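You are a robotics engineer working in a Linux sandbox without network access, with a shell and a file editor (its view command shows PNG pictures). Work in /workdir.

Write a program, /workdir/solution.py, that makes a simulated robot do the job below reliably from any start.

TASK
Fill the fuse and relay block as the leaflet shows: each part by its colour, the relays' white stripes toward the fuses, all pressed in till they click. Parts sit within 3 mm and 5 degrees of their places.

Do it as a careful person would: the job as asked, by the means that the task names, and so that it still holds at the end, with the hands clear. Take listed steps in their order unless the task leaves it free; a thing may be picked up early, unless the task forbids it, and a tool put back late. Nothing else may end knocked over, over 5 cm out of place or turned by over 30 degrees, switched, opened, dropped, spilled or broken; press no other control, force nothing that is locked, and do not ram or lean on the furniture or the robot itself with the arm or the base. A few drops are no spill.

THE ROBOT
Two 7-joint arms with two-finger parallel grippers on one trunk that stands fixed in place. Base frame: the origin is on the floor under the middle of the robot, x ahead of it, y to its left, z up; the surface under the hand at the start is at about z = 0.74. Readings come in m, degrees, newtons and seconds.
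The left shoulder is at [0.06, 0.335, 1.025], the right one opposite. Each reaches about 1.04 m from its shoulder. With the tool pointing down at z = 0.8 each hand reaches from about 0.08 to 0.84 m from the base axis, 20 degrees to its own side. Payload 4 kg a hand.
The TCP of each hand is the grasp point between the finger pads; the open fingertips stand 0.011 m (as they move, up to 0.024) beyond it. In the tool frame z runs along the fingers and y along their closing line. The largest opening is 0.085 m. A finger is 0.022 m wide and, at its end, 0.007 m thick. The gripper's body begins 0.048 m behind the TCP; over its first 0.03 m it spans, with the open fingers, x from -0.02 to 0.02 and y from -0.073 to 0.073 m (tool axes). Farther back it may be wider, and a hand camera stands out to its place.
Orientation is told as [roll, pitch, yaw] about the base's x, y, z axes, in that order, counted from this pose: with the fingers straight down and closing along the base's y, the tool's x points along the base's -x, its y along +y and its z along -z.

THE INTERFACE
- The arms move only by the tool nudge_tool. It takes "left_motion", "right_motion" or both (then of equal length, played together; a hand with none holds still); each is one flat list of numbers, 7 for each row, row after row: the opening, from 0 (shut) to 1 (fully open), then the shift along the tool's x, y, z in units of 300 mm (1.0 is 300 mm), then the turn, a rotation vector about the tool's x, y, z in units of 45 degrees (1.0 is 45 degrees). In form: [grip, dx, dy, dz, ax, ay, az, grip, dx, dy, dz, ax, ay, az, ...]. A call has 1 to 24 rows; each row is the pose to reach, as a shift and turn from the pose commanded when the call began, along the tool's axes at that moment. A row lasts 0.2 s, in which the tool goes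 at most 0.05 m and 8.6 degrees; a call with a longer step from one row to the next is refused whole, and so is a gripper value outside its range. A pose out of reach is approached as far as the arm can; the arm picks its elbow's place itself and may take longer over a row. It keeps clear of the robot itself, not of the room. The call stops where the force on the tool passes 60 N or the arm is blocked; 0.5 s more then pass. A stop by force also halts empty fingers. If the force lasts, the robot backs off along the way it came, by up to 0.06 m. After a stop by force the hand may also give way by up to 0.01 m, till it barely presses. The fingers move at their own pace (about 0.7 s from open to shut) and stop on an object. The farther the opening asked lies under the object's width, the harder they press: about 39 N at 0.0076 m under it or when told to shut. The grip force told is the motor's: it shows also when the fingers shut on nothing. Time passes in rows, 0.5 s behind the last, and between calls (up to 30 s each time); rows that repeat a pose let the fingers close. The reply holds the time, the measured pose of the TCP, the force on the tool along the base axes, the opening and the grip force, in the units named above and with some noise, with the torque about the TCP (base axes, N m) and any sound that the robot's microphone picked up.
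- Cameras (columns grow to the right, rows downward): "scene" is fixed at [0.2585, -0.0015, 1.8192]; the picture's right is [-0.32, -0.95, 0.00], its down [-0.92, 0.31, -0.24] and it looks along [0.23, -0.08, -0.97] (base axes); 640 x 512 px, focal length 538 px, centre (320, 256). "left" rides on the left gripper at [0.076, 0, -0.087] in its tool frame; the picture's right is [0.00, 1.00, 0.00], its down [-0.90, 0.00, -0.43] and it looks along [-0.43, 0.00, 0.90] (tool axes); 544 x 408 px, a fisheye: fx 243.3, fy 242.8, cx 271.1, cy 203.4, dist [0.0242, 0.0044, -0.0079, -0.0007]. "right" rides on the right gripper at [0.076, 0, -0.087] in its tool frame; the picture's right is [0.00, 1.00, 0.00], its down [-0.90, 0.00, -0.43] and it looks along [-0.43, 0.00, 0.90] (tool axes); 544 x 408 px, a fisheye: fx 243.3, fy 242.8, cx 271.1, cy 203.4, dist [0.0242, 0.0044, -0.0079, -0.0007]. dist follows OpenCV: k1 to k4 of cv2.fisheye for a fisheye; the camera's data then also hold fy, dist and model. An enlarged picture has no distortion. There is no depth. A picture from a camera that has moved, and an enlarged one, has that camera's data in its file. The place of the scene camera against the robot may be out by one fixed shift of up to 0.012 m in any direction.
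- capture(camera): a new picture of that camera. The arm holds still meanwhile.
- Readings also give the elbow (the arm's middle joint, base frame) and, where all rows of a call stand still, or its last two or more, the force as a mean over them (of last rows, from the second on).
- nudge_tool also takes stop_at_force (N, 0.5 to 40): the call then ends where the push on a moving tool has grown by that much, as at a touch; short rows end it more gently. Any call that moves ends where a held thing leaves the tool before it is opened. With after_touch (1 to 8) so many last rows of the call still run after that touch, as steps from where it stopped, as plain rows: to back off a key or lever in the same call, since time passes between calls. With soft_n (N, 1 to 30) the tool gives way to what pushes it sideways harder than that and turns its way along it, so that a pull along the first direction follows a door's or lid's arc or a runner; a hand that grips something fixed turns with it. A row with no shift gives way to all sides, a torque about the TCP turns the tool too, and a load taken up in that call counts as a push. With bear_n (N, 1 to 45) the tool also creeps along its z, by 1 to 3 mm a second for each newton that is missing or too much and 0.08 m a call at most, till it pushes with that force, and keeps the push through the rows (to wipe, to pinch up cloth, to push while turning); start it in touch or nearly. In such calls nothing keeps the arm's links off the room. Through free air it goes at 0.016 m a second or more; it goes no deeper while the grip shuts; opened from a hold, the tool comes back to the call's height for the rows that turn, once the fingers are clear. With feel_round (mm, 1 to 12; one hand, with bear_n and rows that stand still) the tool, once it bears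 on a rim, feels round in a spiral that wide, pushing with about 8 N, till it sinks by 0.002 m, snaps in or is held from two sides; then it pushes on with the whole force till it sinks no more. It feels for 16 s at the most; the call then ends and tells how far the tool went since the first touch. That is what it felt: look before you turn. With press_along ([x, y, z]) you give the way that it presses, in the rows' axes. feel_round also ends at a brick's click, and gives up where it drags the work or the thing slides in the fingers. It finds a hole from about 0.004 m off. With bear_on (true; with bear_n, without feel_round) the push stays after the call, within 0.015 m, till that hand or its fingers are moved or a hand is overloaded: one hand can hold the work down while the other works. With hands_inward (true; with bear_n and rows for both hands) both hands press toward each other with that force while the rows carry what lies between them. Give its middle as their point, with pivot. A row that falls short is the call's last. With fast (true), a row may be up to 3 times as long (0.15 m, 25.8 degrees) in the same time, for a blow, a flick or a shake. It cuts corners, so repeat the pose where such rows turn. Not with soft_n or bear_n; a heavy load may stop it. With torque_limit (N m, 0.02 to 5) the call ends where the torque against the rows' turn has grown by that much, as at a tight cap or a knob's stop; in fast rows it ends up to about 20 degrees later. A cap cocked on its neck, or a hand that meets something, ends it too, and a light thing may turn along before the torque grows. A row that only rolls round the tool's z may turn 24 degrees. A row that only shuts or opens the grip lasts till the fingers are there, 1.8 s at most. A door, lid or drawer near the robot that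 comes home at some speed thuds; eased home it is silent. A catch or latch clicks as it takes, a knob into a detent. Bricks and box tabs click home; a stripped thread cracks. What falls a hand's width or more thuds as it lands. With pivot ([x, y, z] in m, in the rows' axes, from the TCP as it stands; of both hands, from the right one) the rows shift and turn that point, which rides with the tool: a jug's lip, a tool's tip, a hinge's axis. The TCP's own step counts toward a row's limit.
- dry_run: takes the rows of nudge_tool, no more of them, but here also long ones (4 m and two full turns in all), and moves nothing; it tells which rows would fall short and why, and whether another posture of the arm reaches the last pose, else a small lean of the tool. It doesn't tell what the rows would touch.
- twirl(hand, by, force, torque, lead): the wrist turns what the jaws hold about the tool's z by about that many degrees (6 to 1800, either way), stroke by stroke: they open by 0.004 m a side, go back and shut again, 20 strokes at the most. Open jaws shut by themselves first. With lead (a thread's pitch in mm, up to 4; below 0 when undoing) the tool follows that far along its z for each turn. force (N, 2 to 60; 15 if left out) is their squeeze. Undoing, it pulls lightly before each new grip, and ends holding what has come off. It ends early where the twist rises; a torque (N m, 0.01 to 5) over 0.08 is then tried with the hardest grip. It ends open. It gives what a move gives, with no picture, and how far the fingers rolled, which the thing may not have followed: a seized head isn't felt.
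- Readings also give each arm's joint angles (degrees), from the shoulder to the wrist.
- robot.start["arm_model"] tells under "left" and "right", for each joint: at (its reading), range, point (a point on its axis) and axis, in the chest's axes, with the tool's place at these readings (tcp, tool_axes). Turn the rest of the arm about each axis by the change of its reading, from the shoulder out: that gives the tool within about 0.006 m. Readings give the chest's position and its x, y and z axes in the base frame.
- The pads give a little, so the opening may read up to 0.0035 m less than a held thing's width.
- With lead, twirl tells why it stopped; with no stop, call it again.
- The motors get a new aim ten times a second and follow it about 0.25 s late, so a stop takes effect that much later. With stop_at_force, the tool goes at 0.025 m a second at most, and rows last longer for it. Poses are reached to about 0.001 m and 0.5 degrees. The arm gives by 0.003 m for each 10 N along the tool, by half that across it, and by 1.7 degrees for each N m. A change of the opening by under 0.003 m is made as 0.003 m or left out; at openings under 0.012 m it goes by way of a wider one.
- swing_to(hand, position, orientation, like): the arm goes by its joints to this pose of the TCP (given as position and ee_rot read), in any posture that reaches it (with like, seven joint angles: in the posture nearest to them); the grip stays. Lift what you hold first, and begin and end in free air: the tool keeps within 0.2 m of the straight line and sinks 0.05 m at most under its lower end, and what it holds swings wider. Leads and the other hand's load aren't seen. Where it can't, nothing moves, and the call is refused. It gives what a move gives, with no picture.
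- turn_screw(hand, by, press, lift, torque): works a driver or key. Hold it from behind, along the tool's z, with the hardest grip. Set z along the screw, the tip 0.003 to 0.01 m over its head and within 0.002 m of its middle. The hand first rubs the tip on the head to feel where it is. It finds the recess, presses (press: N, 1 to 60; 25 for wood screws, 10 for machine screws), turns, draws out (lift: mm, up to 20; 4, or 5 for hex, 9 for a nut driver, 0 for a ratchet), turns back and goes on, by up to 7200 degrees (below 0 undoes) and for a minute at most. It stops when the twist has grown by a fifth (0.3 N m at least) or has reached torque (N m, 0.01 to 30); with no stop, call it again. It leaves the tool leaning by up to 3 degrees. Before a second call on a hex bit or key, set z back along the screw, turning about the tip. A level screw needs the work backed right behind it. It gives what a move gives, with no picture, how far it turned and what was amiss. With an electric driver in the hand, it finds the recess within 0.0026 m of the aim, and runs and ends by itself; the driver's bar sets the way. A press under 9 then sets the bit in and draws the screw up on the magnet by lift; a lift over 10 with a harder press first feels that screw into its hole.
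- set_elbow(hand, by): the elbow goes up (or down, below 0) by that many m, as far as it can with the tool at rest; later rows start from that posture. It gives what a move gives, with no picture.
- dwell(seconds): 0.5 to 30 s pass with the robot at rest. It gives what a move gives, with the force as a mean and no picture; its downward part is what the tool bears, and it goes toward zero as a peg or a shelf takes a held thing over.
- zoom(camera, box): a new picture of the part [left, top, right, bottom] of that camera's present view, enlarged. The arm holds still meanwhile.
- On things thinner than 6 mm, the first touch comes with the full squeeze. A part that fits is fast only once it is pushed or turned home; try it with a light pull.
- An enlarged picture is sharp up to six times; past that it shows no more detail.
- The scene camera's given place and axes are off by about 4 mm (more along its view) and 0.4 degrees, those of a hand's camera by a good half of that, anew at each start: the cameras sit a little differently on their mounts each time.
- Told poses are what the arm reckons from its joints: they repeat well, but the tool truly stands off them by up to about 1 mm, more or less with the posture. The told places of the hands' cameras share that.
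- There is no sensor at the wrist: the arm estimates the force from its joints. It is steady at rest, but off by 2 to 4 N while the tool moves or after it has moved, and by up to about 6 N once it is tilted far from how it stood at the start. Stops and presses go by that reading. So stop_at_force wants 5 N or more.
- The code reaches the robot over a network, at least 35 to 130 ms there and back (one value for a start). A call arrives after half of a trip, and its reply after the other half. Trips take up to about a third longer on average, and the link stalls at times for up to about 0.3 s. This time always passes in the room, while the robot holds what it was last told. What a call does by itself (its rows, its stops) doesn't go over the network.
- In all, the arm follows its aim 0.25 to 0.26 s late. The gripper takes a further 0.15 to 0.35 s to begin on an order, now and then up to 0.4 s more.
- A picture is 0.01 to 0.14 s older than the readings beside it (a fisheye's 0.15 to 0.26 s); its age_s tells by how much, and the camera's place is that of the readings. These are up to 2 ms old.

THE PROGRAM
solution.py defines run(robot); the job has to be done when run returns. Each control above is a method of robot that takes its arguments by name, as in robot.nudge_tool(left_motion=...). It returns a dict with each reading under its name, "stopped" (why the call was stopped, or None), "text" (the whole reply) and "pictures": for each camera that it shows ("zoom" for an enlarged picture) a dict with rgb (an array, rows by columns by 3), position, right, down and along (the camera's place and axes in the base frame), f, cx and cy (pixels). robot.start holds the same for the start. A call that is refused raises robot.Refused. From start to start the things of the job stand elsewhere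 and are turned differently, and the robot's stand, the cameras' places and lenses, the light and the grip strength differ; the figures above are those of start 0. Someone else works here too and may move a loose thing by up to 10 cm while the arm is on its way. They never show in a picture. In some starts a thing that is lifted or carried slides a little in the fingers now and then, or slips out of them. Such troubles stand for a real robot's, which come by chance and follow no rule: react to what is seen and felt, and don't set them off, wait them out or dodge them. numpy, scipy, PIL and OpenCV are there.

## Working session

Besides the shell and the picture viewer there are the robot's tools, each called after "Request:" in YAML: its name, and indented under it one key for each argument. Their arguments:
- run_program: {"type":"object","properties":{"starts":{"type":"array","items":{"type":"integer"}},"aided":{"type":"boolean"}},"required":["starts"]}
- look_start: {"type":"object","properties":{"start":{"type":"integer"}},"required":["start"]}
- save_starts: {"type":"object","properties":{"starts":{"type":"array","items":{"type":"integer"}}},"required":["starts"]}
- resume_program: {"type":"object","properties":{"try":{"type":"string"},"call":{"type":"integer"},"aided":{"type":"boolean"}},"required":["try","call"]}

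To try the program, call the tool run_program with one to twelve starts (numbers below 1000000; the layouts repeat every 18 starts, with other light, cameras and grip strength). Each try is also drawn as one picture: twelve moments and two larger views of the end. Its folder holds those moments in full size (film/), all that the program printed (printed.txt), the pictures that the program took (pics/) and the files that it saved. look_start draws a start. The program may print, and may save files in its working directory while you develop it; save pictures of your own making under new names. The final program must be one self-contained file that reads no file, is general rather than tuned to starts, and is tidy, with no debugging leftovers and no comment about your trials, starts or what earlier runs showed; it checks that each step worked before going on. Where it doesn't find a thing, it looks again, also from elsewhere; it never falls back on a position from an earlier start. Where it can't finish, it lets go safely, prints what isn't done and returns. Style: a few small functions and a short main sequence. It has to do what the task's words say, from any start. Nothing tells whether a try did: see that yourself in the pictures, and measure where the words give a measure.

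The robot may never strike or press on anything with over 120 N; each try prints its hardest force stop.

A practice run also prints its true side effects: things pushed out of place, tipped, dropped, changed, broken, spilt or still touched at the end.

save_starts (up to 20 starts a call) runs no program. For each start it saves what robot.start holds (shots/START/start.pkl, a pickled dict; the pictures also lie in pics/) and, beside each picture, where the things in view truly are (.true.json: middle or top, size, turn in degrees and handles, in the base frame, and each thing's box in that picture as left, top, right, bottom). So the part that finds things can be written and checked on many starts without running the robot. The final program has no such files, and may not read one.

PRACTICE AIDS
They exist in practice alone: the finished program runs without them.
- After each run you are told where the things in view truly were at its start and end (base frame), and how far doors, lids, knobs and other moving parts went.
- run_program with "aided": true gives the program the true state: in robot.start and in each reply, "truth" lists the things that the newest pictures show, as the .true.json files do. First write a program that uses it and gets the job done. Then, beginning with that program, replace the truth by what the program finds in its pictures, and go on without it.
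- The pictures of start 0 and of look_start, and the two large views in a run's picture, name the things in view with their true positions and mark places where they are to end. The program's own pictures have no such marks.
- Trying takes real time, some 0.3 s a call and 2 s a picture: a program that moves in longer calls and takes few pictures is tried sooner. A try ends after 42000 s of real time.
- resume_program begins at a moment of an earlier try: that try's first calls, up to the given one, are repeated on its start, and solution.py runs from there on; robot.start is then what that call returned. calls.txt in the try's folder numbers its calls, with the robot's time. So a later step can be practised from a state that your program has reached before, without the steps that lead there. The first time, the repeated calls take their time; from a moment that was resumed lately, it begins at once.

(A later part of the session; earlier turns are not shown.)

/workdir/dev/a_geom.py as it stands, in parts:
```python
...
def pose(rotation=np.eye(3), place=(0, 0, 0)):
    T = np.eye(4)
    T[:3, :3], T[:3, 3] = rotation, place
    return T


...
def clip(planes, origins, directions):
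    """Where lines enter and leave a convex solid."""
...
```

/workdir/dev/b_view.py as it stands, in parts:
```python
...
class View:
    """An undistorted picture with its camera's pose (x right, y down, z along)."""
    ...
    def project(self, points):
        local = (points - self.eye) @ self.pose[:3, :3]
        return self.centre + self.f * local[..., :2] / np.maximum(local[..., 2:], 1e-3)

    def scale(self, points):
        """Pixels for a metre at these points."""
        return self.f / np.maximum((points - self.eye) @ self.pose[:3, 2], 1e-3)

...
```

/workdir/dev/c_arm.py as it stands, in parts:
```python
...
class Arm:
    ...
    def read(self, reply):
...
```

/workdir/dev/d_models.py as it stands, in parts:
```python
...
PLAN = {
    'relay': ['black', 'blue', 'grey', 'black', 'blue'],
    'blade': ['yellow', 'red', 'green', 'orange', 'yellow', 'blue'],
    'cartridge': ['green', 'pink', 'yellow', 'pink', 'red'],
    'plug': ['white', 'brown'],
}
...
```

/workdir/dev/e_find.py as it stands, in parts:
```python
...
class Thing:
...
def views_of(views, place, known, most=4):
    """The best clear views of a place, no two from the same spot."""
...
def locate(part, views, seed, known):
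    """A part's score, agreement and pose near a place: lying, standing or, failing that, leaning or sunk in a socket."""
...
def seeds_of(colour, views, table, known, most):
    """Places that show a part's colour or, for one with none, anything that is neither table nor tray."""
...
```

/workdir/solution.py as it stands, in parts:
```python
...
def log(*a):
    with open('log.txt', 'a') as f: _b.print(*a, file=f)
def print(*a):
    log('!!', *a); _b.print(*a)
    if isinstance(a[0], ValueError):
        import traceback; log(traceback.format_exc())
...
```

Request:
run_program:
  starts: [738,740,741,743,746,748,753,754]
  aided: true

```text
start 738: the program ran to its end; ended at 3236 s after 2157 calls; force stops 1, the hardest at 60 N; side effects: none; picture: runs/029_start738/film.png
truly, at the start (base frame, m): black cube relay middle [0.549, 0.368, 0.754], turned -132.0 degrees; blue cube relay middle [0.711, 0.345, 0.754], turned -122.0 degrees; grey cube relay middle [0.591, 0.19, 0.766], turned -91.0 degrees; black cube relay middle [0.647, 0.189, 0.766], turned -91.0 degrees; blue cube relay middle [0.646, 0.133, 0.766], turned -91.0 degrees; yellow blade fuse middle [0.536, -0.387, 0.763], turned -84.0 degrees; red blade fuse middle [0.726, -0.437, 0.744], turned -136.0 degrees; green blade fuse middle [0.697, -0.26, 0.744], turned -3.0 degrees; orange blade fuse middle [0.542, -0.442, 0.763], turned -84.0 degrees; yellow blade fuse middle [0.674, -0.367, 0.744], turned -1.0 degrees; blue blade fuse middle [0.46, -0.171, 0.744], turned 147.0 degrees; green cartridge fuse middle [0.501, -0.434, 0.765], turned 162.0 degrees; pink cartridge fuse middle [0.586, 0.118, 0.765], turned -12.0 degrees; yellow cartridge fuse middle [0.503,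 0.095, 0.747], turned 81.0 degrees; pink cartridge fuse middle [0.438, -0.294, 0.747], turned 46.0 degrees; red cartridge fuse middle [0.479, -0.37, 0.765], turned 1.0 degrees
truly, at the end (base frame, m): black cube relay middle [0.641, -0.102, 0.793], turned -90.0 degrees; blue cube relay middle [0.641, -0.148, 0.793], turned -90.0 degrees; grey cube relay middle [0.641, -0.056, 0.793], turned -90.0 degrees; black cube relay middle [0.641, 0.036, 0.793], turned -90.0 degrees; blue cube relay middle [0.641, -0.01, 0.793], turned -90.0 degrees; yellow blade fuse middle [0.585, -0.113, 0.79], turned -90.0 degrees; red blade fuse middle [0.585, 0.001, 0.79], turned 90.0 degrees; green blade fuse middle [0.585, -0.037, 0.79], turned 90.0 degrees; orange blade fuse middle [0.585, -0.075, 0.79], turned -90.0 degrees; yellow blade fuse middle [0.585, 0.039, 0.79], turned 90.0 degrees; blue blade fuse middle [0.585, -0.151, 0.79], turned 90.0 degrees; green cartridge fuse middle [0.531, 0.036, 0.789], turned 89.0 degrees; pink cartridge fuse middle [0.531, -0.01, 0.789], turned 89.0 degrees; yellow cartridge fuse middle [0.531, -0.056, 0.789], turned 91.0 degrees; pink cartridge fuse middle [0.531, -0.102, 0.789], turned 89.0 degrees; red cartridge fuse middle [0.531, -0.148, 0.789], turned 89.0 degrees
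the black relay slipped out
the grey relay slipped out
the blue relay slipped out
the green blade slipped out
the orange blade slipped out
the pink cartridge slipped out
the hand is not where it should be
the red cartridge slipped out
the hand is not where it should be
the white plug slipped out
a plug is not found
the white plug slipped out

start 740: the program ran to its end; ended at 4885 s after 3472 calls; force stops 0; side effects: none; picture: runs/029_start740/film.png
truly, at the start (base frame, m): black cube relay middle [0.585, 0.411, 0.766], turned -90.0 degrees; blue cube relay middle [0.809, 0.366, 0.754], turned 178.0 degrees; grey cube relay middle [0.585, 0.355, 0.766], turned -90.0 degrees; black cube relay middle [0.733, 0.359, 0.754], turned -57.0 degrees; blue cube relay middle [0.712, 0.29, 0.754], turned -112.0 degrees; yellow blade fuse middle [0.604, -0.203, 0.763], turned -96.0 degrees; red blade fuse middle [0.654, -0.264, 0.763], turned -96.0 degrees; green blade fuse middle [0.665, -0.153, 0.763], turned -96.0 degrees; orange blade fuse middle [0.597, -0.38, 0.744], turned -85.0 degrees; yellow blade fuse middle [0.66, -0.208, 0.763], turned -96.0 degrees; blue blade fuse middle [0.61, -0.147, 0.763], turned -96.0 degrees; green cartridge fuse middle [0.5, -0.331, 0.747], turned -4.0 degrees; pink cartridge fuse middle [0.621, 0.277, 0.765], turned 163.0 degrees; yellow cartridge fuse middle [0.493, 0.245, 0.749], turned -103.0 degrees; pink cartridge fuse middle [0.546, -0.131, 0.765], turned -46.0 degrees; red cartridge fuse middle [0.456, -0.179, 0.747], turned -33.0 degrees
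truly, at the end (base frame, m): black cube relay middle [0.641, 0.048, 0.793], turned -90.0 degrees; blue cube relay middle [0.641, 0.14, 0.793], turned -90.0 degrees; grey cube relay middle [0.476, 0.226, 0.759], turned 169.0 degrees; black cube relay middle [0.641, 0.186, 0.793], turned -90.0 degrees; blue cube relay middle [0.641, 0.002, 0.793], turned -89.0 degrees; yellow blade fuse middle [0.585, 0.037, 0.79], turned -90.0 degrees; red blade fuse middle [0.585, 0.151, 0.79], turned 90.0 degrees; green blade fuse middle [0.585, 0.113, 0.79], turned -90.0 degrees; orange blade fuse middle [0.585, 0.075, 0.79], turned 90.0 degrees; yellow blade fuse middle [0.585, 0.189, 0.79], turned 90.0 degrees; blue blade fuse middle [0.585, -0.001, 0.79], turned -90.0 degrees; green cartridge fuse middle [0.531, 0.186, 0.789], turned 89.0 degrees; pink cartridge fuse middle [0.531, 0.14, 0.789], turned 91.0 degrees; yellow cartridge fuse middle [0.531, 0.094, 0.789], turned 89.0 degrees; pink cartridge fuse middle [0.531, 0.048, 0.789], turned 90.0 degrees; red cartridge fuse middle [0.531, 0.002, 0.789], turned 90.0 degrees
the grey relay slipped out
the grey relay slipped out
a relay is not found
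a relay is not found
a relay is not found
a relay is not found
a relay is not found
a relay is not found
a relay is not found
a relay is not found
the yellow blade slipped out
the red blade slipped out
the green blade slipped out
the blue blade slipped out
the green blade is gone
the green blade slipped out
the pink cartridge slipped out
no hold on the yellow cartridge
no hold on the yellow cartridge
no hold on the yellow cartridge
the red cartridge slipped out
no hold on the yellow cartridge
the yellow cartridge slipped out
the brown plug slipped out
a relay is not found
a relay is not found
a relay is not found
a relay is not found
a relay is not found
a relay is not found
a relay is not found
a relay is not found
a relay is not found
a relay is not found
Not done: the grey relay in socket 3 of its row.

start 741: the program ran to its end; ended at 2772 s after 1823 calls; force stops 0; side effects: none; picture: runs/029_start741/film.png
truly, at the start (base frame, m): black cube relay middle [0.522, 0.507, 0.754], turned 129.0 degrees; blue cube relay middle [0.724, 0.469, 0.754], turned 159.0 degrees; grey cube relay middle [0.585, 0.355, 0.766], turned -90.0 degrees; black cube relay middle [0.776, 0.353, 0.754], turned -28.0 degrees; blue cube relay middle [0.705, 0.251, 0.754], turned 160.0 degrees; yellow blade fuse middle [0.516, -0.193, 0.763], turned -86.0 degrees; red blade fuse middle [0.805, -0.161, 0.744], turned 143.0 degrees; green blade fuse middle [0.69, -0.101, 0.744], turned -71.0 degrees; orange blade fuse middle [0.676, -0.346, 0.744], turned -173.0 degrees; yellow blade fuse middle [0.702, -0.188, 0.744], turned 103.0 degrees; blue blade fuse middle [0.484, -0.091, 0.744], turned -44.0 degrees; green cartridge fuse middle [0.402, -0.261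, 0.747], turned -152.0 degrees; pink cartridge fuse middle [0.626, 0.307, 0.765], turned -78.0 degrees; yellow cartridge fuse middle [0.503, 0.325, 0.765], turned -24.0 degrees; pink cartridge fuse middle [0.407, -0.158, 0.749], turned 137.0 degrees; red cartridge fuse middle [0.419, -0.196, 0.749], turned -142.0 degrees
truly, at the end (base frame, m): black cube relay middle [0.641, 0.048, 0.793], turned -90.0 degrees; blue cube relay middle [0.641, 0.002, 0.793], turned -90.0 degrees; grey cube relay middle [0.641, 0.094, 0.793], turned -90.0 degrees; black cube relay middle [0.641, 0.186, 0.793], turned -89.0 degrees; blue cube relay middle [0.641, 0.14, 0.793], turned -90.0 degrees; yellow blade fuse middle [0.585, 0.037, 0.79], turned -90.0 degrees; red blade fuse middle [0.585, 0.151, 0.79], turned -90.0 degrees; orange blade fuse middle [0.585, 0.075, 0.79], turned -90.0 degrees; yellow blade fuse middle [0.585, 0.189, 0.79], turned -90.0 degrees; blue blade fuse middle [0.585, -0.001, 0.79], turned -90.0 degrees; green cartridge fuse middle [0.531, 0.186, 0.789], turned -91.0 degrees; pink cartridge fuse middle [0.531, 0.14, 0.789], turned 90.0 degrees; yellow cartridge fuse middle [0.531, 0.094, 0.789], turned 91.0 degrees; pink cartridge fuse middle [0.531, 0.048, 0.789], turned -90.0 degrees; red cartridge fuse middle [0.531, 0.002, 0.789], turned 90.0 degrees; white harness plug middle [0.625, -0.049, 0.799], turned -89.0 degrees
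the blue relay slipped out
no hold on the black relay
the yellow blade slipped out
the green blade slipped out
the orange blade slipped out
the yellow cartridge slipped out
the brown plug slipped out
the white plug slipped out

start 743: the program ran to its end; ended at 3170 s after 2024 calls; force stops 0; side effects: none; picture: runs/029_start743/film.png
truly, at the start (base frame, m): black cube relay middle [0.573, 0.384, 0.766], turned -86.0 degrees; blue cube relay middle [0.629, 0.387, 0.766], turned -86.0 degrees; grey cube relay middle [0.577, 0.328, 0.766], turned -86.0 degrees; black cube relay middle [0.633, 0.331, 0.766], turned -86.0 degrees; blue cube relay middle [0.636, 0.275, 0.766], turned -86.0 degrees; yellow blade fuse middle [0.585, -0.265, 0.763], turned -90.0 degrees; red blade fuse middle [0.737, -0.389, 0.744], turned -74.0 degrees; green blade fuse middle [0.641, -0.209, 0.763], turned -90.0 degrees; orange blade fuse middle [0.585, -0.321, 0.763], turned -90.0 degrees; yellow blade fuse middle [0.684, -0.145, 0.744], turned -92.0 degrees; blue blade fuse middle [0.601, -0.146, 0.744], turned 24.0 degrees; green cartridge fuse middle [0.444, -0.325, 0.747], turned 164.0 degrees; pink cartridge fuse middle [0.587, 0.186, 0.747], turned 89.0 degrees; yellow cartridge fuse middle [0.451, 0.162, 0.747], turned -154.0 degrees; pink cartridge fuse middle [0.486, -0.16, 0.747], turned -60.0 degrees; red cartridge fuse middle [0.467, -0.235, 0.747], turned 71.0 degrees
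truly, at the end (base frame, m): black cube relay middle [0.641, -0.002, 0.793], turned -90.0 degrees; blue cube relay middle [0.641, -0.048, 0.793], turned -91.0 degrees; grey cube relay middle [0.641, 0.044, 0.793], turned -90.0 degrees; black cube relay middle [0.641, 0.136, 0.793], turned -90.0 degrees; blue cube relay middle [0.641, 0.09, 0.793], turned -90.0 degrees; yellow blade fuse middle [0.585, -0.013, 0.79], turned -90.0 degrees; red blade fuse middle [0.585, 0.101, 0.79], turned -90.0 degrees; green blade fuse middle [0.585, 0.063, 0.79], turned 90.0 degrees; orange blade fuse middle [0.585, 0.025, 0.79], turned -90.0 degrees; green cartridge fuse middle [0.531, 0.136, 0.789], turned 91.0 degrees; pink cartridge fuse middle [0.531, -0.002, 0.789], turned 89.0 degrees; yellow cartridge fuse middle [0.531, 0.044, 0.789], turned -91.0 degrees; pink cartridge fuse middle [0.531, 0.09, 0.789], turned 91.0 degrees; red cartridge fuse middle [0.531, -0.048, 0.789], turned -92.0 degrees; white harness plug middle [0.625, -0.099, 0.799], turned 90.0 degrees; brown harness plug middle [0.545, -0.099, 0.799], turned -90.0 degrees
the black relay slipped out
solution.py:1596: RuntimeWarning: invalid value encountered in arccos
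  [round(np.degrees(np.arccos(-(T @ grasp)[2, 2]))) for T in (part.pose, target)], part.pose[:3, 3], target[:3, 3])
cannot convert float NaN to integer
the yellow blade slipped out
the green blade slipped out
the orange blade slipped out
the yellow blade slipped out
the orange blade is gone
the green cartridge slipped out
the yellow cartridge slipped out
the red cartridge slipped out
the white plug slipped out

start 746: the program ran to its end; ended at 2183 s after 1449 calls; force stops 0; side effects: none; picture: runs/029_start746/film.png
truly, at the start (base frame, m): black cube relay middle [0.585, 0.261, 0.766], turned -90.0 degrees; blue cube relay middle [0.641, 0.261, 0.766], turned -90.0 degrees; grey cube relay middle [0.585, 0.205, 0.766], turned -90.0 degrees; black cube relay middle [0.641, 0.205, 0.766], turned -90.0 degrees; blue cube relay middle [0.641, 0.149, 0.766], turned -90.0 degrees; yellow blade fuse middle [0.585, -0.365, 0.763], turned -90.0 degrees; red blade fuse middle [0.548, -0.488, 0.744], turned 154.0 degrees; green blade fuse middle [0.641, -0.309, 0.763], turned -90.0 degrees; orange blade fuse middle [0.585, -0.421, 0.763], turned -90.0 degrees; yellow blade fuse middle [0.641, -0.365, 0.763], turned -90.0 degrees; blue blade fuse middle [0.591, -0.246, 0.744], turned -164.0 degrees; green cartridge fuse middle [0.433, -0.399, 0.747], turned 12.0 degrees; pink cartridge fuse middle [0.606, 0.083, 0.747], turned -49.0 degrees; yellow cartridge fuse middle [0.452, 0.084, 0.747], turned 176.0 degrees; pink cartridge fuse middle [0.429, -0.293, 0.747], turned -5.0 degrees; red cartridge fuse middle [0.456, -0.335, 0.747], turned -57.0 degrees
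truly, at the end (base frame, m): black cube relay middle [0.641, 0.036, 0.793], turned -90.0 degrees; blue cube relay middle [0.641, -0.148, 0.793], turned -90.0 degrees; grey cube relay middle [0.641, -0.056, 0.793], turned -90.0 degrees; black cube relay middle [0.641, -0.102, 0.793], turned -90.0 degrees; blue cube relay middle [0.641, -0.01, 0.793], turned -91.0 degrees; yellow blade fuse middle [0.585, 0.039, 0.79], turned -90.0 degrees; red blade fuse middle [0.585, 0.001, 0.79], turned 90.0 degrees; green blade fuse middle [0.585, -0.037, 0.79], turned -90.0 degrees; orange blade fuse middle [0.585, -0.075, 0.79], turned -90.0 degrees; yellow blade fuse middle [0.585, -0.113, 0.79], turned -90.0 degrees; green cartridge fuse middle [0.531, 0.036, 0.789], turned 89.0 degrees; pink cartridge fuse middle [0.531, -0.102, 0.789], turned 91.0 degrees; yellow cartridge fuse middle [0.531, -0.056, 0.789], turned 89.0 degrees; pink cartridge fuse middle [0.531, -0.01, 0.789], turned 89.0 degrees; red cartridge fuse middle [0.531, -0.148, 0.789], turned 90.0 degrees; white harness plug middle [0.625, -0.199, 0.799], turned 90.0 degrees
the blue relay slipped out
the black relay slipped out
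the green blade slipped out
the green cartridge slipped out
the red cartridge slipped out
the white plug slipped out

start 748: the program ran to its end; ended at 4057 s after 2782 calls; force stops 0; side effects: none; picture: runs/029_start748/film.png
truly, at the start (base frame, m): black cube relay middle [0.593, 0.331, 0.754], turned -171.0 degrees; blue cube relay middle [0.787, 0.257, 0.754], turned 104.0 degrees; grey cube relay middle [0.585, 0.205, 0.766], turned -90.0 degrees; black cube relay middle [0.641, 0.205, 0.766], turned -90.0 degrees; blue cube relay middle [0.713, 0.051, 0.754], turned -136.0 degrees; yellow blade fuse middle [0.585, -0.365, 0.763], turned -90.0 degrees; red blade fuse middle [0.641, -0.421, 0.763], turned -90.0 degrees; green blade fuse middle [0.699, -0.173, 0.744], turned -174.0 degrees; orange blade fuse middle [0.647, -0.516, 0.744], turned 65.0 degrees; yellow blade fuse middle [0.731, -0.362, 0.744], turned -45.0 degrees; blue blade fuse middle [0.585, -0.309, 0.763], turned -90.0 degrees; green cartridge fuse middle [0.469, -0.438, 0.747], turned -10.0 degrees; pink cartridge fuse middle [0.553, 0.101, 0.749], turned -169.0 degrees; yellow cartridge fuse middle [0.477, 0.111, 0.747], turned 40.0 degrees; pink cartridge fuse middle [0.47, -0.282, 0.747], turned -14.0 degrees; red cartridge fuse middle [0.481, -0.387, 0.747], turned 75.0 degrees
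truly, at the end (base frame, m): black cube relay middle [0.64, 0.037, 0.795], turned -90.0 degrees; blue cube relay middle [0.641, -0.01, 0.793], turned -90.0 degrees; grey cube relay middle [0.641, -0.056, 0.793], turned -90.0 degrees; black cube relay middle [0.645, -0.036, 0.825], turned -90.0 degrees; blue cube relay middle [0.641, -0.148, 0.793], turned -89.0 degrees; yellow blade fuse middle [0.585, -0.113, 0.79], turned -90.0 degrees; red blade fuse middle [0.585, 0.001, 0.79], turned -90.0 degrees; green blade fuse middle [0.585, -0.037, 0.79], turned -90.0 degrees; orange blade fuse middle [0.585, -0.075, 0.79], turned -90.0 degrees; yellow blade fuse middle [0.585, 0.039, 0.79], turned -90.0 degrees; blue blade fuse middle [0.585, -0.151, 0.79], turned -90.0 degrees; green cartridge fuse middle [0.531, 0.036, 0.788], turned -89.0 degrees; pink cartridge fuse middle [0.531, -0.01, 0.789], turned 89.0 degrees; yellow cartridge fuse middle [0.531, -0.056, 0.789], turned 91.0 degrees; pink cartridge fuse middle [0.531, -0.102, 0.789], turned -91.0 degrees; red cartridge fuse middle [0.531, -0.148, 0.789], turned 88.0 degrees
the black relay slipped out
the blue relay slipped out
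the black relay slipped out
the blue relay slipped out
a relay is not found
a relay is not found
a relay is not found
a relay is not found
a relay is not found
a relay is not found
the green blade slipped out
the green blade slipped out
the green cartridge slipped out
the pink cartridge slipped out
the pink cartridge slipped out
a relay is not found
the black relay is gone
a relay is not found
a relay is not found
the black relay is gone
a relay is not found
a relay is not found
the black relay is gone
a relay is not found
a relay is not found
Not done: the black relay in socket 4 of its row.

start 753: the program ran to its end; ended at 2617 s after 1742 calls; force stops 0; side effects: none; picture: runs/029_start753/film.png
truly, at the start (base frame, m): black cube relay middle [0.577, 0.419, 0.754], turned -59.0 degrees; blue cube relay middle [0.641, 0.361, 0.766], turned -90.0 degrees; grey cube relay middle [0.585, 0.305, 0.766], turned -90.0 degrees; black cube relay middle [0.641, 0.305, 0.766], turned -90.0 degrees; blue cube relay middle [0.701, 0.171, 0.754], turned 11.0 degrees; yellow blade fuse middle [0.585, -0.265, 0.763], turned -90.0 degrees; red blade fuse middle [0.667, -0.387, 0.744], turned 137.0 degrees; green blade fuse middle [0.76, -0.171, 0.744], turned -3.0 degrees; orange blade fuse middle [0.585, -0.321, 0.763], turned -90.0 degrees; yellow blade fuse middle [0.641, -0.265, 0.763], turned -90.0 degrees; blue blade fuse middle [0.462, -0.071, 0.744], turned -178.0 degrees; green cartridge fuse middle [0.521, -0.298, 0.765], turned 121.0 degrees; pink cartridge fuse middle [0.6, 0.187, 0.747], turned -85.0 degrees; yellow cartridge fuse middle [0.452, 0.229, 0.747], turned 117.0 degrees; pink cartridge fuse middle [0.559, -0.144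, 0.749], turned 93.0 degrees; red cartridge fuse middle [0.475, -0.23, 0.747], turned 11.0 degrees
truly, at the end (base frame, m): black cube relay middle [0.641, 0.136, 0.793], turned -90.0 degrees; blue cube relay middle [0.641, 0.09, 0.793], turned -90.0 degrees; grey cube relay middle [0.641, 0.044, 0.793], turned -90.0 degrees; black cube relay middle [0.641, -0.002, 0.793], turned -90.0 degrees; blue cube relay middle [0.641, -0.048, 0.793], turned -89.0 degrees; yellow blade fuse middle [0.585, -0.013, 0.79], turned -90.0 degrees; red blade fuse middle [0.585, 0.101, 0.79], turned 90.0 degrees; green blade fuse middle [0.585, 0.063, 0.79], turned -90.0 degrees; orange blade fuse middle [0.585, 0.025, 0.79], turned -90.0 degrees; yellow blade fuse middle [0.585, 0.139, 0.79], turned 90.0 degrees; blue blade fuse middle [0.585, -0.051, 0.79], turned -90.0 degrees; green cartridge fuse middle [0.531, 0.136, 0.789], turned 91.0 degrees; pink cartridge fuse middle [0.531, 0.09, 0.788], turned -91.0 degrees; yellow cartridge fuse middle [0.531, 0.044, 0.789], turned 89.0 degrees; pink cartridge fuse middle [0.531, -0.002, 0.789], turned -90.0 degrees; red cartridge fuse middle [0.531, -0.048, 0.789], turned -89.0 degrees
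the blue relay slipped out
the hand is not where it should be
the yellow blade slipped out
the red blade is gone
the orange blade slipped out
the blue blade slipped out
the pink cartridge is gone
the pink cartridge slipped out
the red cartridge slipped out

start 754: the program ran to its end; ended at 3915 s after 2709 calls; force stops 0; side effects: none; picture: runs/029_start754/film.png
truly, at the start (base frame, m): black cube relay middle [0.564, 0.391, 0.754], turned 17.0 degrees; blue cube relay middle [0.598, 0.331, 0.766], turned -102.0 degrees; grey cube relay middle [0.531, 0.288, 0.766], turned -102.0 degrees; black cube relay middle [0.844, 0.242, 0.754], turned 82.0 degrees; blue cube relay middle [0.699, 0.136, 0.754], turned -39.0 degrees; yellow blade fuse middle [0.585, -0.265, 0.763], turned -90.0 degrees; red blade fuse middle [0.711, -0.202, 0.744], turned 111.0 degrees; green blade fuse middle [0.696, -0.067, 0.744], turned -177.0 degrees; orange blade fuse middle [0.694, -0.394, 0.744], turned -31.0 degrees; yellow blade fuse middle [0.717, -0.308, 0.744], turned 61.0 degrees; blue blade fuse middle [0.603, -0.144, 0.744], turned 0.0 degrees; green cartridge fuse middle [0.483, -0.309, 0.747], turned 102.0 degrees; pink cartridge fuse middle [0.536, 0.187, 0.758], turned 123.0 degrees; yellow cartridge fuse middle [0.403, 0.231, 0.749], turned 163.0 degrees; pink cartridge fuse middle [0.556, -0.196, 0.765], turned -74.0 degrees; red cartridge fuse middle [0.546, -0.244, 0.765], turned -39.0 degrees
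truly, at the end (base frame, m): black cube relay middle [0.641, -0.002, 0.793], turned -90.0 degrees; blue cube relay middle [0.641, 0.09, 0.793], turned -90.0 degrees; grey cube relay middle [0.641, 0.044, 0.793], turned -90.0 degrees; black cube relay middle [0.641, 0.136, 0.793], turned -90.0 degrees; blue cube relay middle [0.641, -0.048, 0.793], turned -90.0 degrees; yellow blade fuse middle [0.585, -0.013, 0.79], turned -90.0 degrees; red blade fuse middle [0.585, 0.101, 0.79], turned 90.0 degrees; green blade fuse middle [0.585, 0.063, 0.79], turned -90.0 degrees; orange blade fuse middle [0.585, 0.025, 0.79], turned -90.0 degrees; yellow blade fuse middle [0.585, 0.139, 0.79], turned -90.0 degrees; blue blade fuse middle [0.585, -0.051, 0.79], turned -90.0 degrees; green cartridge fuse middle [0.531, 0.136, 0.789], turned -90.0 degrees; pink cartridge fuse middle [0.531, -0.002, 0.789], turned -88.0 degrees; yellow cartridge fuse middle [0.531, 0.044, 0.789], turned 91.0 degrees; pink cartridge fuse middle [0.531, 0.09, 0.789], turned 90.0 degrees; red cartridge fuse middle [0.531, -0.048, 0.789], turned 91.0 degrees
the black relay slipped out
the black relay slipped out
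the grey relay slipped out
no way to take a relay
no way to take a relay
a relay is not found
the grey relay is gone
no way to take a relay
a relay is not found
the grey relay is gone
the yellow blade slipped out
the yellow blade slipped out
the hand met something
the red blade slipped out
the blue blade slipped out
the green cartridge slipped out
the pink cartridge slipped out
the red cartridge slipped out
the white plug slipped out
the brown plug slipped out
```

```bash
cd /workdir/dev; cp final.py ../solution.py; python - <<'E'
import glob,re,numpy as np
D=[]
for f in sorted(glob.glob('../runs/029_*/log.txt')):
    for l in open(f):
        if l.startswith('DROPPED'):
            m=re.search(r'\[\((0\.\d+), \[([^\]]*)\], (\w+)',l)
            if m: D.append((l.split()[2],float(m.group(1)),[float(x) for x in m.group(2).split(',')],m.group(3)))
            else: print(f[8:20],l.strip()[:120])
for k in ('relay','blade','cartridge','plug'): print(k,sorted(d[1] for d in D if d[0]==k))
print(len(D),'min x',sorted(d[2][0] for d in D)[:6])
E
grep -h "^ way" ../runs/029_*/log.txt | awk '{print $2,$3}' | sort | uniq -c; grep -c "route True" ../runs/029_*/log.txt | tr '\n' ' '; grep -B3 -E "not where it should|met something" ../runs/029_*/log.txt | cut -c19-230
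```

```text
029_start738 DROPPED black relay [0.513 0.246 0.828] [] 0.0
029_start738 DROPPED grey relay [ 0.633 -0.008  0.875] [] 0.0
029_start738 DROPPED white plug [ 0.588 -0.071  0.859] [] 0.0
029_start740 DROPPED brown plug [0.549 0.008 0.869] [] 0.0
029_start741 DROPPED brown plug [0.514 0.033 0.864] [] 0.0
029_start741 DROPPED white plug [ 0.551 -0.04   0.893] [] 0.0
029_start743 DROPPED white plug [ 0.619 -0.117  0.845] [] 0.0
029_start746 DROPPED white plug [0.479 0.007 0.837] [] 0.0
029_start748 DROPPED black relay [ 0.64  -0.045  0.875] [] 0.0
029_start754 DROPPED white plug [0.463 0.019 0.836] [] 0.0
029_start754 DROPPED brown plug [0.499 0.146 0.862] [] 0.0
relay [0.005, 0.006, 0.026, 0.033, 0.033, 0.038, 0.051, 0.075, 0.084, 0.088, 0.103, 0.105, 0.237]
blade [0.012, 0.014, 0.015, 0.016, 0.019, 0.023, 0.03, 0.031, 0.033, 0.036, 0.038, 0.04, 0.041, 0.043, 0.049, 0.058, 0.068, 0.071, 0.075, 0.085, 0.086, 0.106]
cartridge [0.013, 0.017, 0.024, 0.026, 0.035, 0.035, 0.037, 0.037, 0.04, 0.048, 0.05, 0.073, 0.084, 0.085, 0.091, 0.093, 0.113, 0.118, 0.15]
plug []
54 min x [0.341, 0.364, 0.38, 0.393, 0.414, 0.428]
    284 0.74 0
      3 0.74 2
      2 0.74 None
../runs/029_start738/log.txt:0 ../runs/029_start740/log.txt:0 ../runs/029_start741/log.txt:0 ../runs/029_start743/log.txt:0 ../runs/029_start746/log.txt:0 ../runs/029_start748/log.txt:0 ../runs/029_start753/log.txt:0 ../runs/029_start754/log.txt:0 38/log.txt- block 0.79 [-0.6  0.6 -0.6] [ 0.2 -0.  -0.1] 1
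38/log.txt- held 0.75 0.95 [0.9 0.5 2.3] [-156.2    5.6   89. ] 0.0179
38/log.txt-   #85
38/log.txt:!! the hand is not where it should be

38/log.txt- block 0.83 [ 0.4  0.8 -0.7] [ 0.1 -0.  -0.1] 1
38/log.txt- held 0.8 0.95 [ 1.4 -0.  -0. ] [-155.3   -2.9   89.8] 0.0179
38/log.txt-   #114
38/log.txt:!! the hand is not where it should be

53/log.txt- block 0.85 [1.8 0.1 0.3] [-0.1 -0.1 -0.2] 1
53/log.txt- held 0.55 0.64 [-0.8 -0.   0.7] [70.7 -1.  56.1] 0.0279
53/log.txt-   #9
53/log.txt:!! the hand is not where it should be

54/log.txt- held 0.82 0.88 [ 0.2 -0.7  0.1] [ 0.1 -0.   0.2] 0.0283
54/log.txt-   #38
54/log.txt- block 0.81 [-0.4 -0.1 -0.2] [0.1 0.  0. ] 1
54/log.txt:!! the hand met something
```

```bash
cd /workdir/runs; for s in 740 748 754; do echo == $s; grep -n -E "^[0-9]+ .* relay|DROPPED .* relay|^!! .*relay|left the tool|^survey|seen .* relay" 029_start$s/log.txt | cut -c1-170 | awk '!/survey missing|not found/ || c[$2$3$4]++<2' | head -42; done; ls 029_start740 029_start748 | tr '\n' ' '
```

```text
== 740
5:survey missing [] 262MB 152s [584.513  94.139 785.014] 0.06
6:110 black relay 0 left x [60, 30] [0.73  0.364 0.753] [0.64  0.186 0.799]
7: seen black relay 817 0.91 [-0.8 -0.7  1. ] [-0.1 -0.  -0.5]
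31:210 blue relay 1 left x [15, 15] [0.815 0.366 0.753] [0.41  0.    0.754]
32: seen blue relay 978 0.93 [-0.3 -0.4  0.7] [-0.1  0.   0.1]
39:251 blue relay 1 right x [60, 30] [0.41  0.    0.754] [0.64  0.14  0.799]
40: seen blue relay 663 0.94 [-0.3 -0.1  0.1] [-0.1  0.4 -0.1]
64:331 grey relay 2 left x [1, 0] [0.585 0.355 0.772] [0.641 0.094 0.799]
65: seen grey relay 928 0.86 [0.3 0.2 0.1] [-0.1 -0.4 -0.2]
69:DROPPED grey relay [0.605 0.263 0.848] [(0.103, [0.504, 0.241, 0.754], 90)] 0.0
70:!! the grey relay slipped out
71:survey missing [] 262MB 273s [584.513  94.139 785.014] 0.06
72:405 grey relay 2 right y [45, 45] [0.498 0.24  0.754] [0.641 0.094 0.799]
73: seen grey relay 468 0.86 [ 0.3 -0.6  0.6] [-1.1 -0.5  1.4]
75:443 grey relay 2 left z [15, 15] [0.498 0.239 0.754] [0.43  0.15  0.754]
76: seen grey relay 234 0.89 [ 0.2 -0.  -0.3] [0.1 0.1 0.1]
79:!! the grey relay slipped out
80:survey missing ['grey relay'] 262MB 385s [584.513  94.139 785.014] 0.06
81:531 black relay 3 left x [4, 0] [0.585 0.412 0.771] [0.641 0.048 0.799]
82: seen black relay 791 0.92 [-0.3 -0.5  0.3] [ 3.7 -0.4  0.3]
106:638 blue relay 4 left x [0, 0] [0.715 0.296 0.753] [ 0.41  -0.1    0.754]
107: seen blue relay 1050 0.93 [-0.6 -0.4  0.7] [ 0.2  0.  -0. ]
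114:678 blue relay 4 right x [60, 30] [ 0.41  -0.1    0.754] [0.641 0.002 0.799]
115: seen blue relay 668 0.94 [-0.6 -0.6  0.2] [-0.1  0.4  0.3]
139:!! a relay is not found
140:survey missing ['grey relay'] 262MB 483s [584.513  94.139 785.014] 0.06
141:!! a relay is not found
356:travel stopped in row 8 (right hand): the held thing left the tool; the comma [ 0.577 -0.053  0.843] [-166.8   53.2  -40.8] [  0.8  -0.3 -24.9] [ 15.5  51.2 -26.5  70
664:!! Not done: the grey relay in socket 3 of its row.
== 748
5:survey missing [] 257MB 157s [584.809 -56.468 785.014] -0.08
6:121 black relay 0 left x [22, 68] [0.599 0.332 0.753] [0.43  0.3   0.764]
7: seen black relay 805 0.87 [ 0.1 -0.3  0.3] [-0.4  0.7 -0. ]
11:DROPPED black relay [0.524 0.324 0.826] [(0.084, [0.608, 0.315, 0.754], 90)] 0.0
12:!! the black relay slipped out
15:survey missing [] 270MB 328s [584.915 -56.223 784.995] 0.17
16:285 black relay 0 left x [53, 37] [0.603 0.311 0.754] [0.641 0.036 0.798]
17: seen black relay 780 0.91 [ 0.9 -0.   0.1] [-0.4  0.5  1.5]
41:388 blue relay 1 left x [38, 38] [0.788 0.253 0.754] [0.43  0.2   0.754]
42: seen blue relay 1094 0.96 [ 0.5 -1.5  0.2] [ 0.5 -0.2  0.2]
49:427 blue relay 1 right x [52, 38] [0.43  0.2   0.754] [ 0.641 -0.01   0.798]
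50: seen blue relay 871 0.92 [-1.4  0.5 -0.2] [0.1 0.4 0. ]
54:DROPPED blue relay [0.615 0.005 0.869] [(0.075, [0.554, 0.049, 0.799], 90)] 0.0
55:!! the blue relay slipped out
56:survey missing [] 270MB 473s [584.915 -56.223 784.995] 0.17
57:517 blue relay 1 right y [45, 45] [0.549 0.051 0.799] [0.43  0.2   0.764]
58: seen blue relay 1010 0.92 [-0.2  0.9 -0.9] [-0.1 -0.2 -0.3]
65:586 blue relay 1 right x [8, 8] [0.43  0.2   0.764] [ 0.641 -0.01   0.798]
66: seen blue relay 1007 0.92 [ 0.5 -0.4 -0.7] [ 0.2  0.2 -0.1]
90:654 grey relay 2 left x [15, 15] [0.584 0.205 0.771] [ 0.641 -0.056  0.798]
91: seen grey relay 991 0.88 [ 0.8 -0.1  0.3] [-0.1 -0.6 -0.5]
116:732 black relay 3 left x [23, 22] [0.641 0.205 0.771] [ 0.641 -0.102  0.798]
117: seen black relay 616 0.92 [ 0.3 -0.4  0.6] [ 0.8 -0.1  0.2]
121:DROPPED black relay [ 0.64  -0.045  0.875] [] 0.0
122:!! the black relay slipped out
123:survey missing ['black relay'] 270MB 577s [584.915 -56.223 784.995] 0.17
124:814 blue relay 4 left x [15, 15] [0.717 0.055 0.753] [0.43  0.2   0.754]
125: seen blue relay 969 0.92 [-0.2 -0.7  0.5] [-0.1  0.1 -0. ]
132:884 blue relay 4 right x [52, 38] [0.43  0.2   0.754] [ 0.641 -0.148  0.798]
133: seen blue relay 884 0.92 [-1.3 -0.7 -0.2] [ 0.1  0.4 -0. ]
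137:DROPPED blue relay [ 0.59  -0.075  0.86 ] [(0.088, [0.547, 0.002, 0.799], 90)] 0.0
138:!! the blue relay slipped out
139:survey missing ['black relay'] 270MB 674s [584.915 -56.223 784.995] 0.17
140:974 blue relay 4 right x [68, 23] [0.543 0.005 0.799] [ 0.641 -0.148  0.798]
141: seen blue relay 686 0.93 [0.2 0.8 0.3] [ 0.2 -0.1 -0.3]
165:!! a relay is not found
167:!! a relay is not found
231:travel stopped in row 14 (right hand): the held thing left the tool; the comm [ 0.538 -0.159  0.833] [-107.     8.7  -31. ] [ 0.9 -1.4 38.9] [  1.6  45.1 -30.5  88.1 
579: seen black relay -9 0.33 [ 0.1 -0.   0.4] [-0.4  2.6 -1.7]
581:!! the black relay is gone
588: seen black relay 199 0.7 [ 0.7 -0.3 -4.1] [ 0.8  3.1 -2.1]
590: seen black relay 243 0.55 [-22.6 -13.6   4.5] [-4.  84.4 -3.2]
== 754
5:survey missing [] 258MB 194s [584.904  44.508 785.003] 0.04
6:116 black relay 0 left z [23, 22] [0.843 0.237 0.753] [ 0.43  -0.05   0.754]
7: seen black relay 807 0.86 [-0.6 -0.4 -0.1] [-0.3  0.1 -0.3]
14:182 black relay 0 right x [60, 30] [ 0.43  -0.05   0.754] [0.641 0.137 0.799]
15: seen black relay 740 0.92 [-0.4 -0.8 -0.2] [ 0.  -0.  -0.5]
19:DROPPED black relay [0.583 0.084 0.847] [(0.038, [0.547, 0.096, 0.799], 90)] 0.0
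20:!! the black relay slipped out
23:survey missing [] 279MB 419s [585.     44.35  784.998] -0.07
24:315 black relay 0 left x [67, 23] [0.549 0.102 0.799] [0.641 0.136 0.798]
25: seen black relay 331 0.88 [-0.2 -1.1 -0.1] [-0.4 -0.3 -0.5]
29:DROPPED black relay [0.573 0.121 0.851] [(0.006, [0.571, 0.116, 0.799], 90)] 0.0
30:!! the black relay slipped out
33:survey missing [] 279MB 653s [584.955  44.347 784.997] -0.08
34:478 black relay 0 left y [67, 22] [0.573 0.122 0.798] [0.641 0.136 0.798]
35: seen black relay 296 0.81 [-0.5 -0.9  0.8] [-6.5  1.8 -0.1]
37:516 black relay 0 left y [59, 37] [0.572 0.121 0.799] [0.641 0.136 0.798]
38: seen black relay 527 0.85 [-0.1  0.3 -0.3] [ 6.  -1.9  0.2]
62:586 blue relay 1 left x [0, 0] [0.598 0.332 0.771] [0.641 0.09  0.798]
63: seen blue relay 1064 0.96 [-0.4  0.  -0.1] [ 0.4 -0.2  0.1]
87:658 grey relay 2 left x [0, 0] [0.531 0.289 0.771] [0.641 0.044 0.798]
88: seen grey relay 957 0.88 [-0.5 -0.3  0.1] [ 0.3 -0.1 -0.2]
92:DROPPED grey relay [0.605 0.123 0.873] [(0.033, [0.591, 0.153, 0.804], 0)] 0.0
93:!! the grey relay slipped out
96:729 black relay 3 left x [37, 52] [0.562 0.396 0.754] [0.43  0.15  0.764]
97: seen black relay 872 0.96 [ 0.3 -0.6  0.3] [-0.2  0.2 -0.1]
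104:798 black relay 3 right x [8, 8] [0.43  0.15  0.764] [ 0.641 -0.002  0.798]
105: seen black relay 822 0.88 [-0.2 -0.9  0. ] [0.1 0.2 0.5]
129:878 blue relay 4 left x [0, 0] [0.695 0.139 0.753] [ 0.43  -0.05   0.754]
130: seen blue relay 913 0.94 [-0.4  0.2  0.3] [ 0.1  0.6 -0.2]
137:918 blue relay 4 right x [60, 30] [ 0.43  -0.05   0.754] [ 0.641 -0.048  0.798]
138: seen blue relay 850 0.9 [ 0.4 -0.7  0. ] [-0.4 -0.4  0.4]
162:!! no way to take a relay
164:!! no way to take a relay
165:survey missing ['grey relay'] 279MB 1084s [584.955  44.347 784.997] -0.08
166:!! a relay is not found
168:1194 grey relay 2 left x [30, 60] [0.556 0.706 0.754] [0.641 0.044 0.798]
169: seen grey relay -309 0.08 [ 0.2 -0.4  0. ] [-74.5  50.2   1.7]
171:!! the grey relay is gone
173:!! no way to take a relay
174:survey missing ['grey relay'] 279MB 1413s [584.955  44.347 784.997] -0.08
175:!! a relay is not found
177:1422 grey relay 2 left x [30, 60] [0.556 0.705 0.754] [0.641 0.044 0.798]
029_start740: calls.txt film film.png log.txt pics printed.txt shots.pkl solution.py survey1.pkl survey10.pkl survey11.pkl survey12.pkl survey13.pkl survey14.pkl survey15.pkl survey16.pkl survey17.pkl survey18.pkl survey19.pkl survey2.pkl survey20.pkl survey21.pkl survey22.pkl survey23.pkl survey24.pkl survey25.pkl survey26.pkl survey27.pkl survey28.pkl survey29.pkl survey3.pkl survey30.pkl survey31.pkl survey32.pkl survey33.pkl survey34.pkl survey4.pkl survey5.pkl survey6.pkl survey7.pkl survey8.pkl survey9.pkl  029_start748: calls.txt film film.png log.txt pics printed.txt shots.pkl solution.py survey1.pkl survey10.pkl survey11.pkl survey12.pkl survey13.pkl survey14.pkl survey15.pkl survey16.pkl survey17.pkl survey18.pkl survey19.pkl survey2.pkl survey20.pkl survey21.pkl survey22.pkl survey23.pkl survey24.pkl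 survey25.pkl survey3.pkl survey4.pkl survey5.pkl survey6.pkl survey7.pkl survey8.pkl survey9.pkl 
```

```bash
cd /workdir/dev; cat > ld.py <<'E'
import sys,time,pickle,glob
src=''.join(open(f).read() for f in 'a_geom.py b_view.py c_arm.py d_models.py e_find.py f_plan.py g_work.py'.split())
def log(*a): pass
heard=keep=dump=log
exec(src)
np.set_printoptions(precision=3,suppress=True,linewidth=200)
def unpack(d):
    v=View.__new__(View); rgb=cv2.imdecode(d['rgb'],1)
    v.image=(1e4*np.log(rgb.astype('f4')+25)).astype(np.uint16); v.size=np.array(rgb.shape[1::-1]); v.pose=d['pose']; v.eye=v.pose[:3,3]
    v.f,v.centre,v.white,v.blockers=d['f'],d['centre'],d['white'],d['blockers']; return v
def load(run,s,n):
    d=pickle.load(open(f'/workdir/runs/{run:03d}_start{s}/survey{n}.pkl','rb')); th=[]
    for k,c,T,seated in d['things']:
        th.append(Thing(k,c,T)); th[-1].seated=seated
    return [unpack(v) for v in d['views']],d['table'],th
def crop(v,p,r=0.05,n=250):
    c=v.project(p); s=v.scale(p)*r*2/n; im=np.clip(np.exp(v.image*1e-4)-25,0,255).astype('uint8')
    return cv2.warpAffine(im,np.array([[s,0,c[0]-s*n/2],[0,s,c[1]-s*n/2]]),(n,n),flags=cv2.WARP_INVERSE_MAP|cv2.INTER_CUBIC)
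E
cat > t31.py <<'E'
from ld import *
rows=[]
for s,n,c,p in ((740,3,'grey',(0.476,0.226,0.759)),(748,4,'black',(0.645,-0.036,0.83)),(754,4,'grey',(0.591,0.153,0.809)),(754,6,'grey',(0.591,0.153,0.809))):
    V,table,th=load(29,s,n); p=np.array(p); known=[t for t in th if t.pose is not None and (t.seated or t.kind not in PLAN)]
    print(s,n,[(str(t),None if t.pose is None else (t.pose[:3,3],t.pose[2,:3])) for t in th if t.colour==c and t.kind=='relay' and not t.seated])
    print(' seeds',[round(float(np.linalg.norm((q-p)[:2])),3) for q in seeds_of(c,V,table,known,3)])
    near=views_of(V,p,known); t0=time.time(); g=locate(Thing('relay',c),near,p*[1,1,0]+[0,0,0.754 if p[2]<.78 else .795],known); print(' ',g[:2],None if g[2] is None else (g[2][:3,3],g[2][2,:3]),time.time()-t0)
    rows.append(np.hstack(([crop(v,p) for v in near]+[np.zeros((250,250,3),'uint8')]*4)[:4]))
cv2.imwrite('/workdir/pics/z0.png',np.vstack(rows)[...,::-1])
E
python t31.py; grep -n -A14 "^285 black relay" ../runs/029_start748/log.txt | tail -8 | cut -c1-150;  sed -n 32,40p ../runs/029_start748/log.txt | cut -c1-150; sed -n 575,600p ../runs/029_start748/log.txt | cut -c1-150; sed -n 177,190p ../runs/029_start754/log.txt | cut -c1-150
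```

```text
740 3 [('grey relay', None)]
 seeds [0.406, 0.613, 0.556, 0.308, 0.248, 0.11, 0.033]
  (np.float64(358.04869588216144), np.float64(0.7176619336236786)) (array([0.474, 0.225, 0.753]), array([-0.002, -0.01 , -1.   ])) 2.408930540084839
748 4 [('black relay', None)]
 seeds [0.301, 0.483, 0.149, 0.112, 0.331, 0.166, 0.222, 0.009]
  (np.float64(42.392594973246254), np.float64(0.26841112335871253)) (array([ 0.623, -0.034,  0.799]), array([ 0.024,  0.999, -0.029])) 2.571289539337158
754 4 [('grey relay', (array([0.572, 0.167, 0.754]), array([ 0.99 , -0.059, -0.127])))]
 seeds [0.108, 0.201, 0.379, 0.243, 0.235, 0.48, 0.474]
  (np.float64(626.2700907389323), np.float64(0.8907988264800664)) (array([0.591, 0.153, 0.81 ]), array([-0.005,  0.001,  1.   ])) 1.3574516773223877
754 6 [('grey relay', None)]
 seeds [0.243, 0.379, 0.48, 0.201, 0.474, 0.551, 0.331]
  (np.float64(759.7067057291666), np.float64(0.8269968303910941)) (array([0.591, 0.153, 0.81 ]), array([-0.008, -0.003,  1.   ])) 1.5200815200805664
23- block 0.91 [ 0.2 -0.2  0.3] [-0.   0.   0.1] 1
24- held 0.77 0.92 [ 0.1 -0.1  0. ] [0.3 0.  0.1] 0.0281
25-   #4
26- in [-0.2  0.1  8.4] [-0.   0.  -0.1] [-0.  0.  5.] 0
27- bear 8 [-0.1  0.   8. ] [-0.2 -0.1  0. ] [-1. -1.  8.] 0
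28- bear 15 [-0.1 -0.   5.4] [-0.7 -0.5 -0.1] [-0.  0. 15.] 0
29- bear 22 [-0.3  0.2  3.6] [-1.1 -0.9  0.1] [-0. -0. 20.] 0
30- bear 30 [-0.3  0.9  0.4] [-1.5 -1.2  0.1] [ 2. -1. 30.] 1
 home 608 0.82 [-0.4  0.   0.3] [-1.2 -0.3  0.8] true [ 0.4  0.1 -4.5] -89.0 1
   #5
 before True True
 touch [ 0.5 -0.3  1.2] [ 0.1 -0.1  0.1] [-1.  1.  6.]
 press 10 [ 0.4 -0.3  1.1] [-0.1 -0.4  0.1] [ 0. -0. 12.]  0
 press 20 [-0.  -0.5  1. ] [-0.3 -0.7  0.1] [-1.  0. 21.]  0
 press 32 [-0.3 -0.6  0.2] [-0.6 -1.2  0.1] [ 1.  0. 33.]  0
 home 607 0.83 [ 0.1 -0.3 -0.3] [0.2 0.3 0.7] true [ 0.4  0.1 -5.5] -89.0 0
   #6
   #111
!! a relay is not found
survey missing [] 270MB 1666s [584.915 -56.223 784.995] 0.17
drag black relay [0.013 0.048 0.   ]
 seen black relay -9 0.33 [ 0.1 -0.   0.4] [-0.4  2.6 -1.7]
   #112
!! the black relay is gone
survey missing ['black relay'] 270MB 1716s [584.915 -56.223 784.995] 0.17
!! a relay is not found
survey missing ['black relay'] 270MB 1745s [584.915 -56.223 784.995] 0.17
!! a relay is not found
survey missing [] 270MB 1771s [584.915 -56.223 784.995] 0.17
drag black relay [-0.057  0.057  0.   ]
 seen black relay 199 0.7 [ 0.7 -0.3 -4.1] [ 0.8  3.1 -2.1]
   #113
 seen black relay 243 0.55 [-22.6 -13.6   4.5] [-4.  84.4 -3.2]
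   #114
3636 black relay 3 left y [53, 38] [0.567 0.05  0.8  ] [0.43  0.15  0.764]
 seen black relay -12 0.29 [0.1 1.8 3.8] [ 3.2 -0.4 -1.5]
   #115
!! the black relay is gone
survey missing ['black relay'] 270MB 1834s [584.915 -56.223 784.995] 0.17
!! a relay is not found
survey missing ['black relay'] 270MB 1861s [584.915 -56.223 784.995] 0.17
!! a relay is not found
survey missing [] 270MB 1888s [584.915 -56.223 784.995] 0.17
1422 grey relay 2 left x [30, 60] [0.556 0.705 0.754] [0.641 0.044 0.798]
 seen grey relay -311 0.09 [ 0.2 -0.5  0. ] [-75.1  49.5   1.1]
   #32
!! the grey relay is gone
survey missing [] 279MB 1625s [584.955  44.347 784.997] -0.08
1505 yellow blade 0 right x [55, 38] [ 0.714 -0.313  0.744] [0.585 0.139 0.796]
 seen yellow blade 644 0.81 [0.3 0.8 0.2] [-0.6 -0.4 -0.1]
   #33
 down False [ 0.2 -0.3  0.4] [-0.1  0.2  0. ] [-1.2  0.4  0.9] 0.038
 way 0.74 0 [0.819 0.819 0.829 0.836 0.849 0.874 0.874 0.865 0.864 0.852] 0.585
DROPPED yellow blade [ 0.648 -0.111  0.863] [(0.049, [0.602, -0.095, 0.802], 180)] 0.0
!! the yellow blade slipped out
survey missing ['grey relay'] 279MB 1768s [584.955  44.347 784.997] -0.08
1605 yellow blade 0 left x [68, 23] [ 0.601 -0.095  0.797] [ 0.43  -0.2    0.745]
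```

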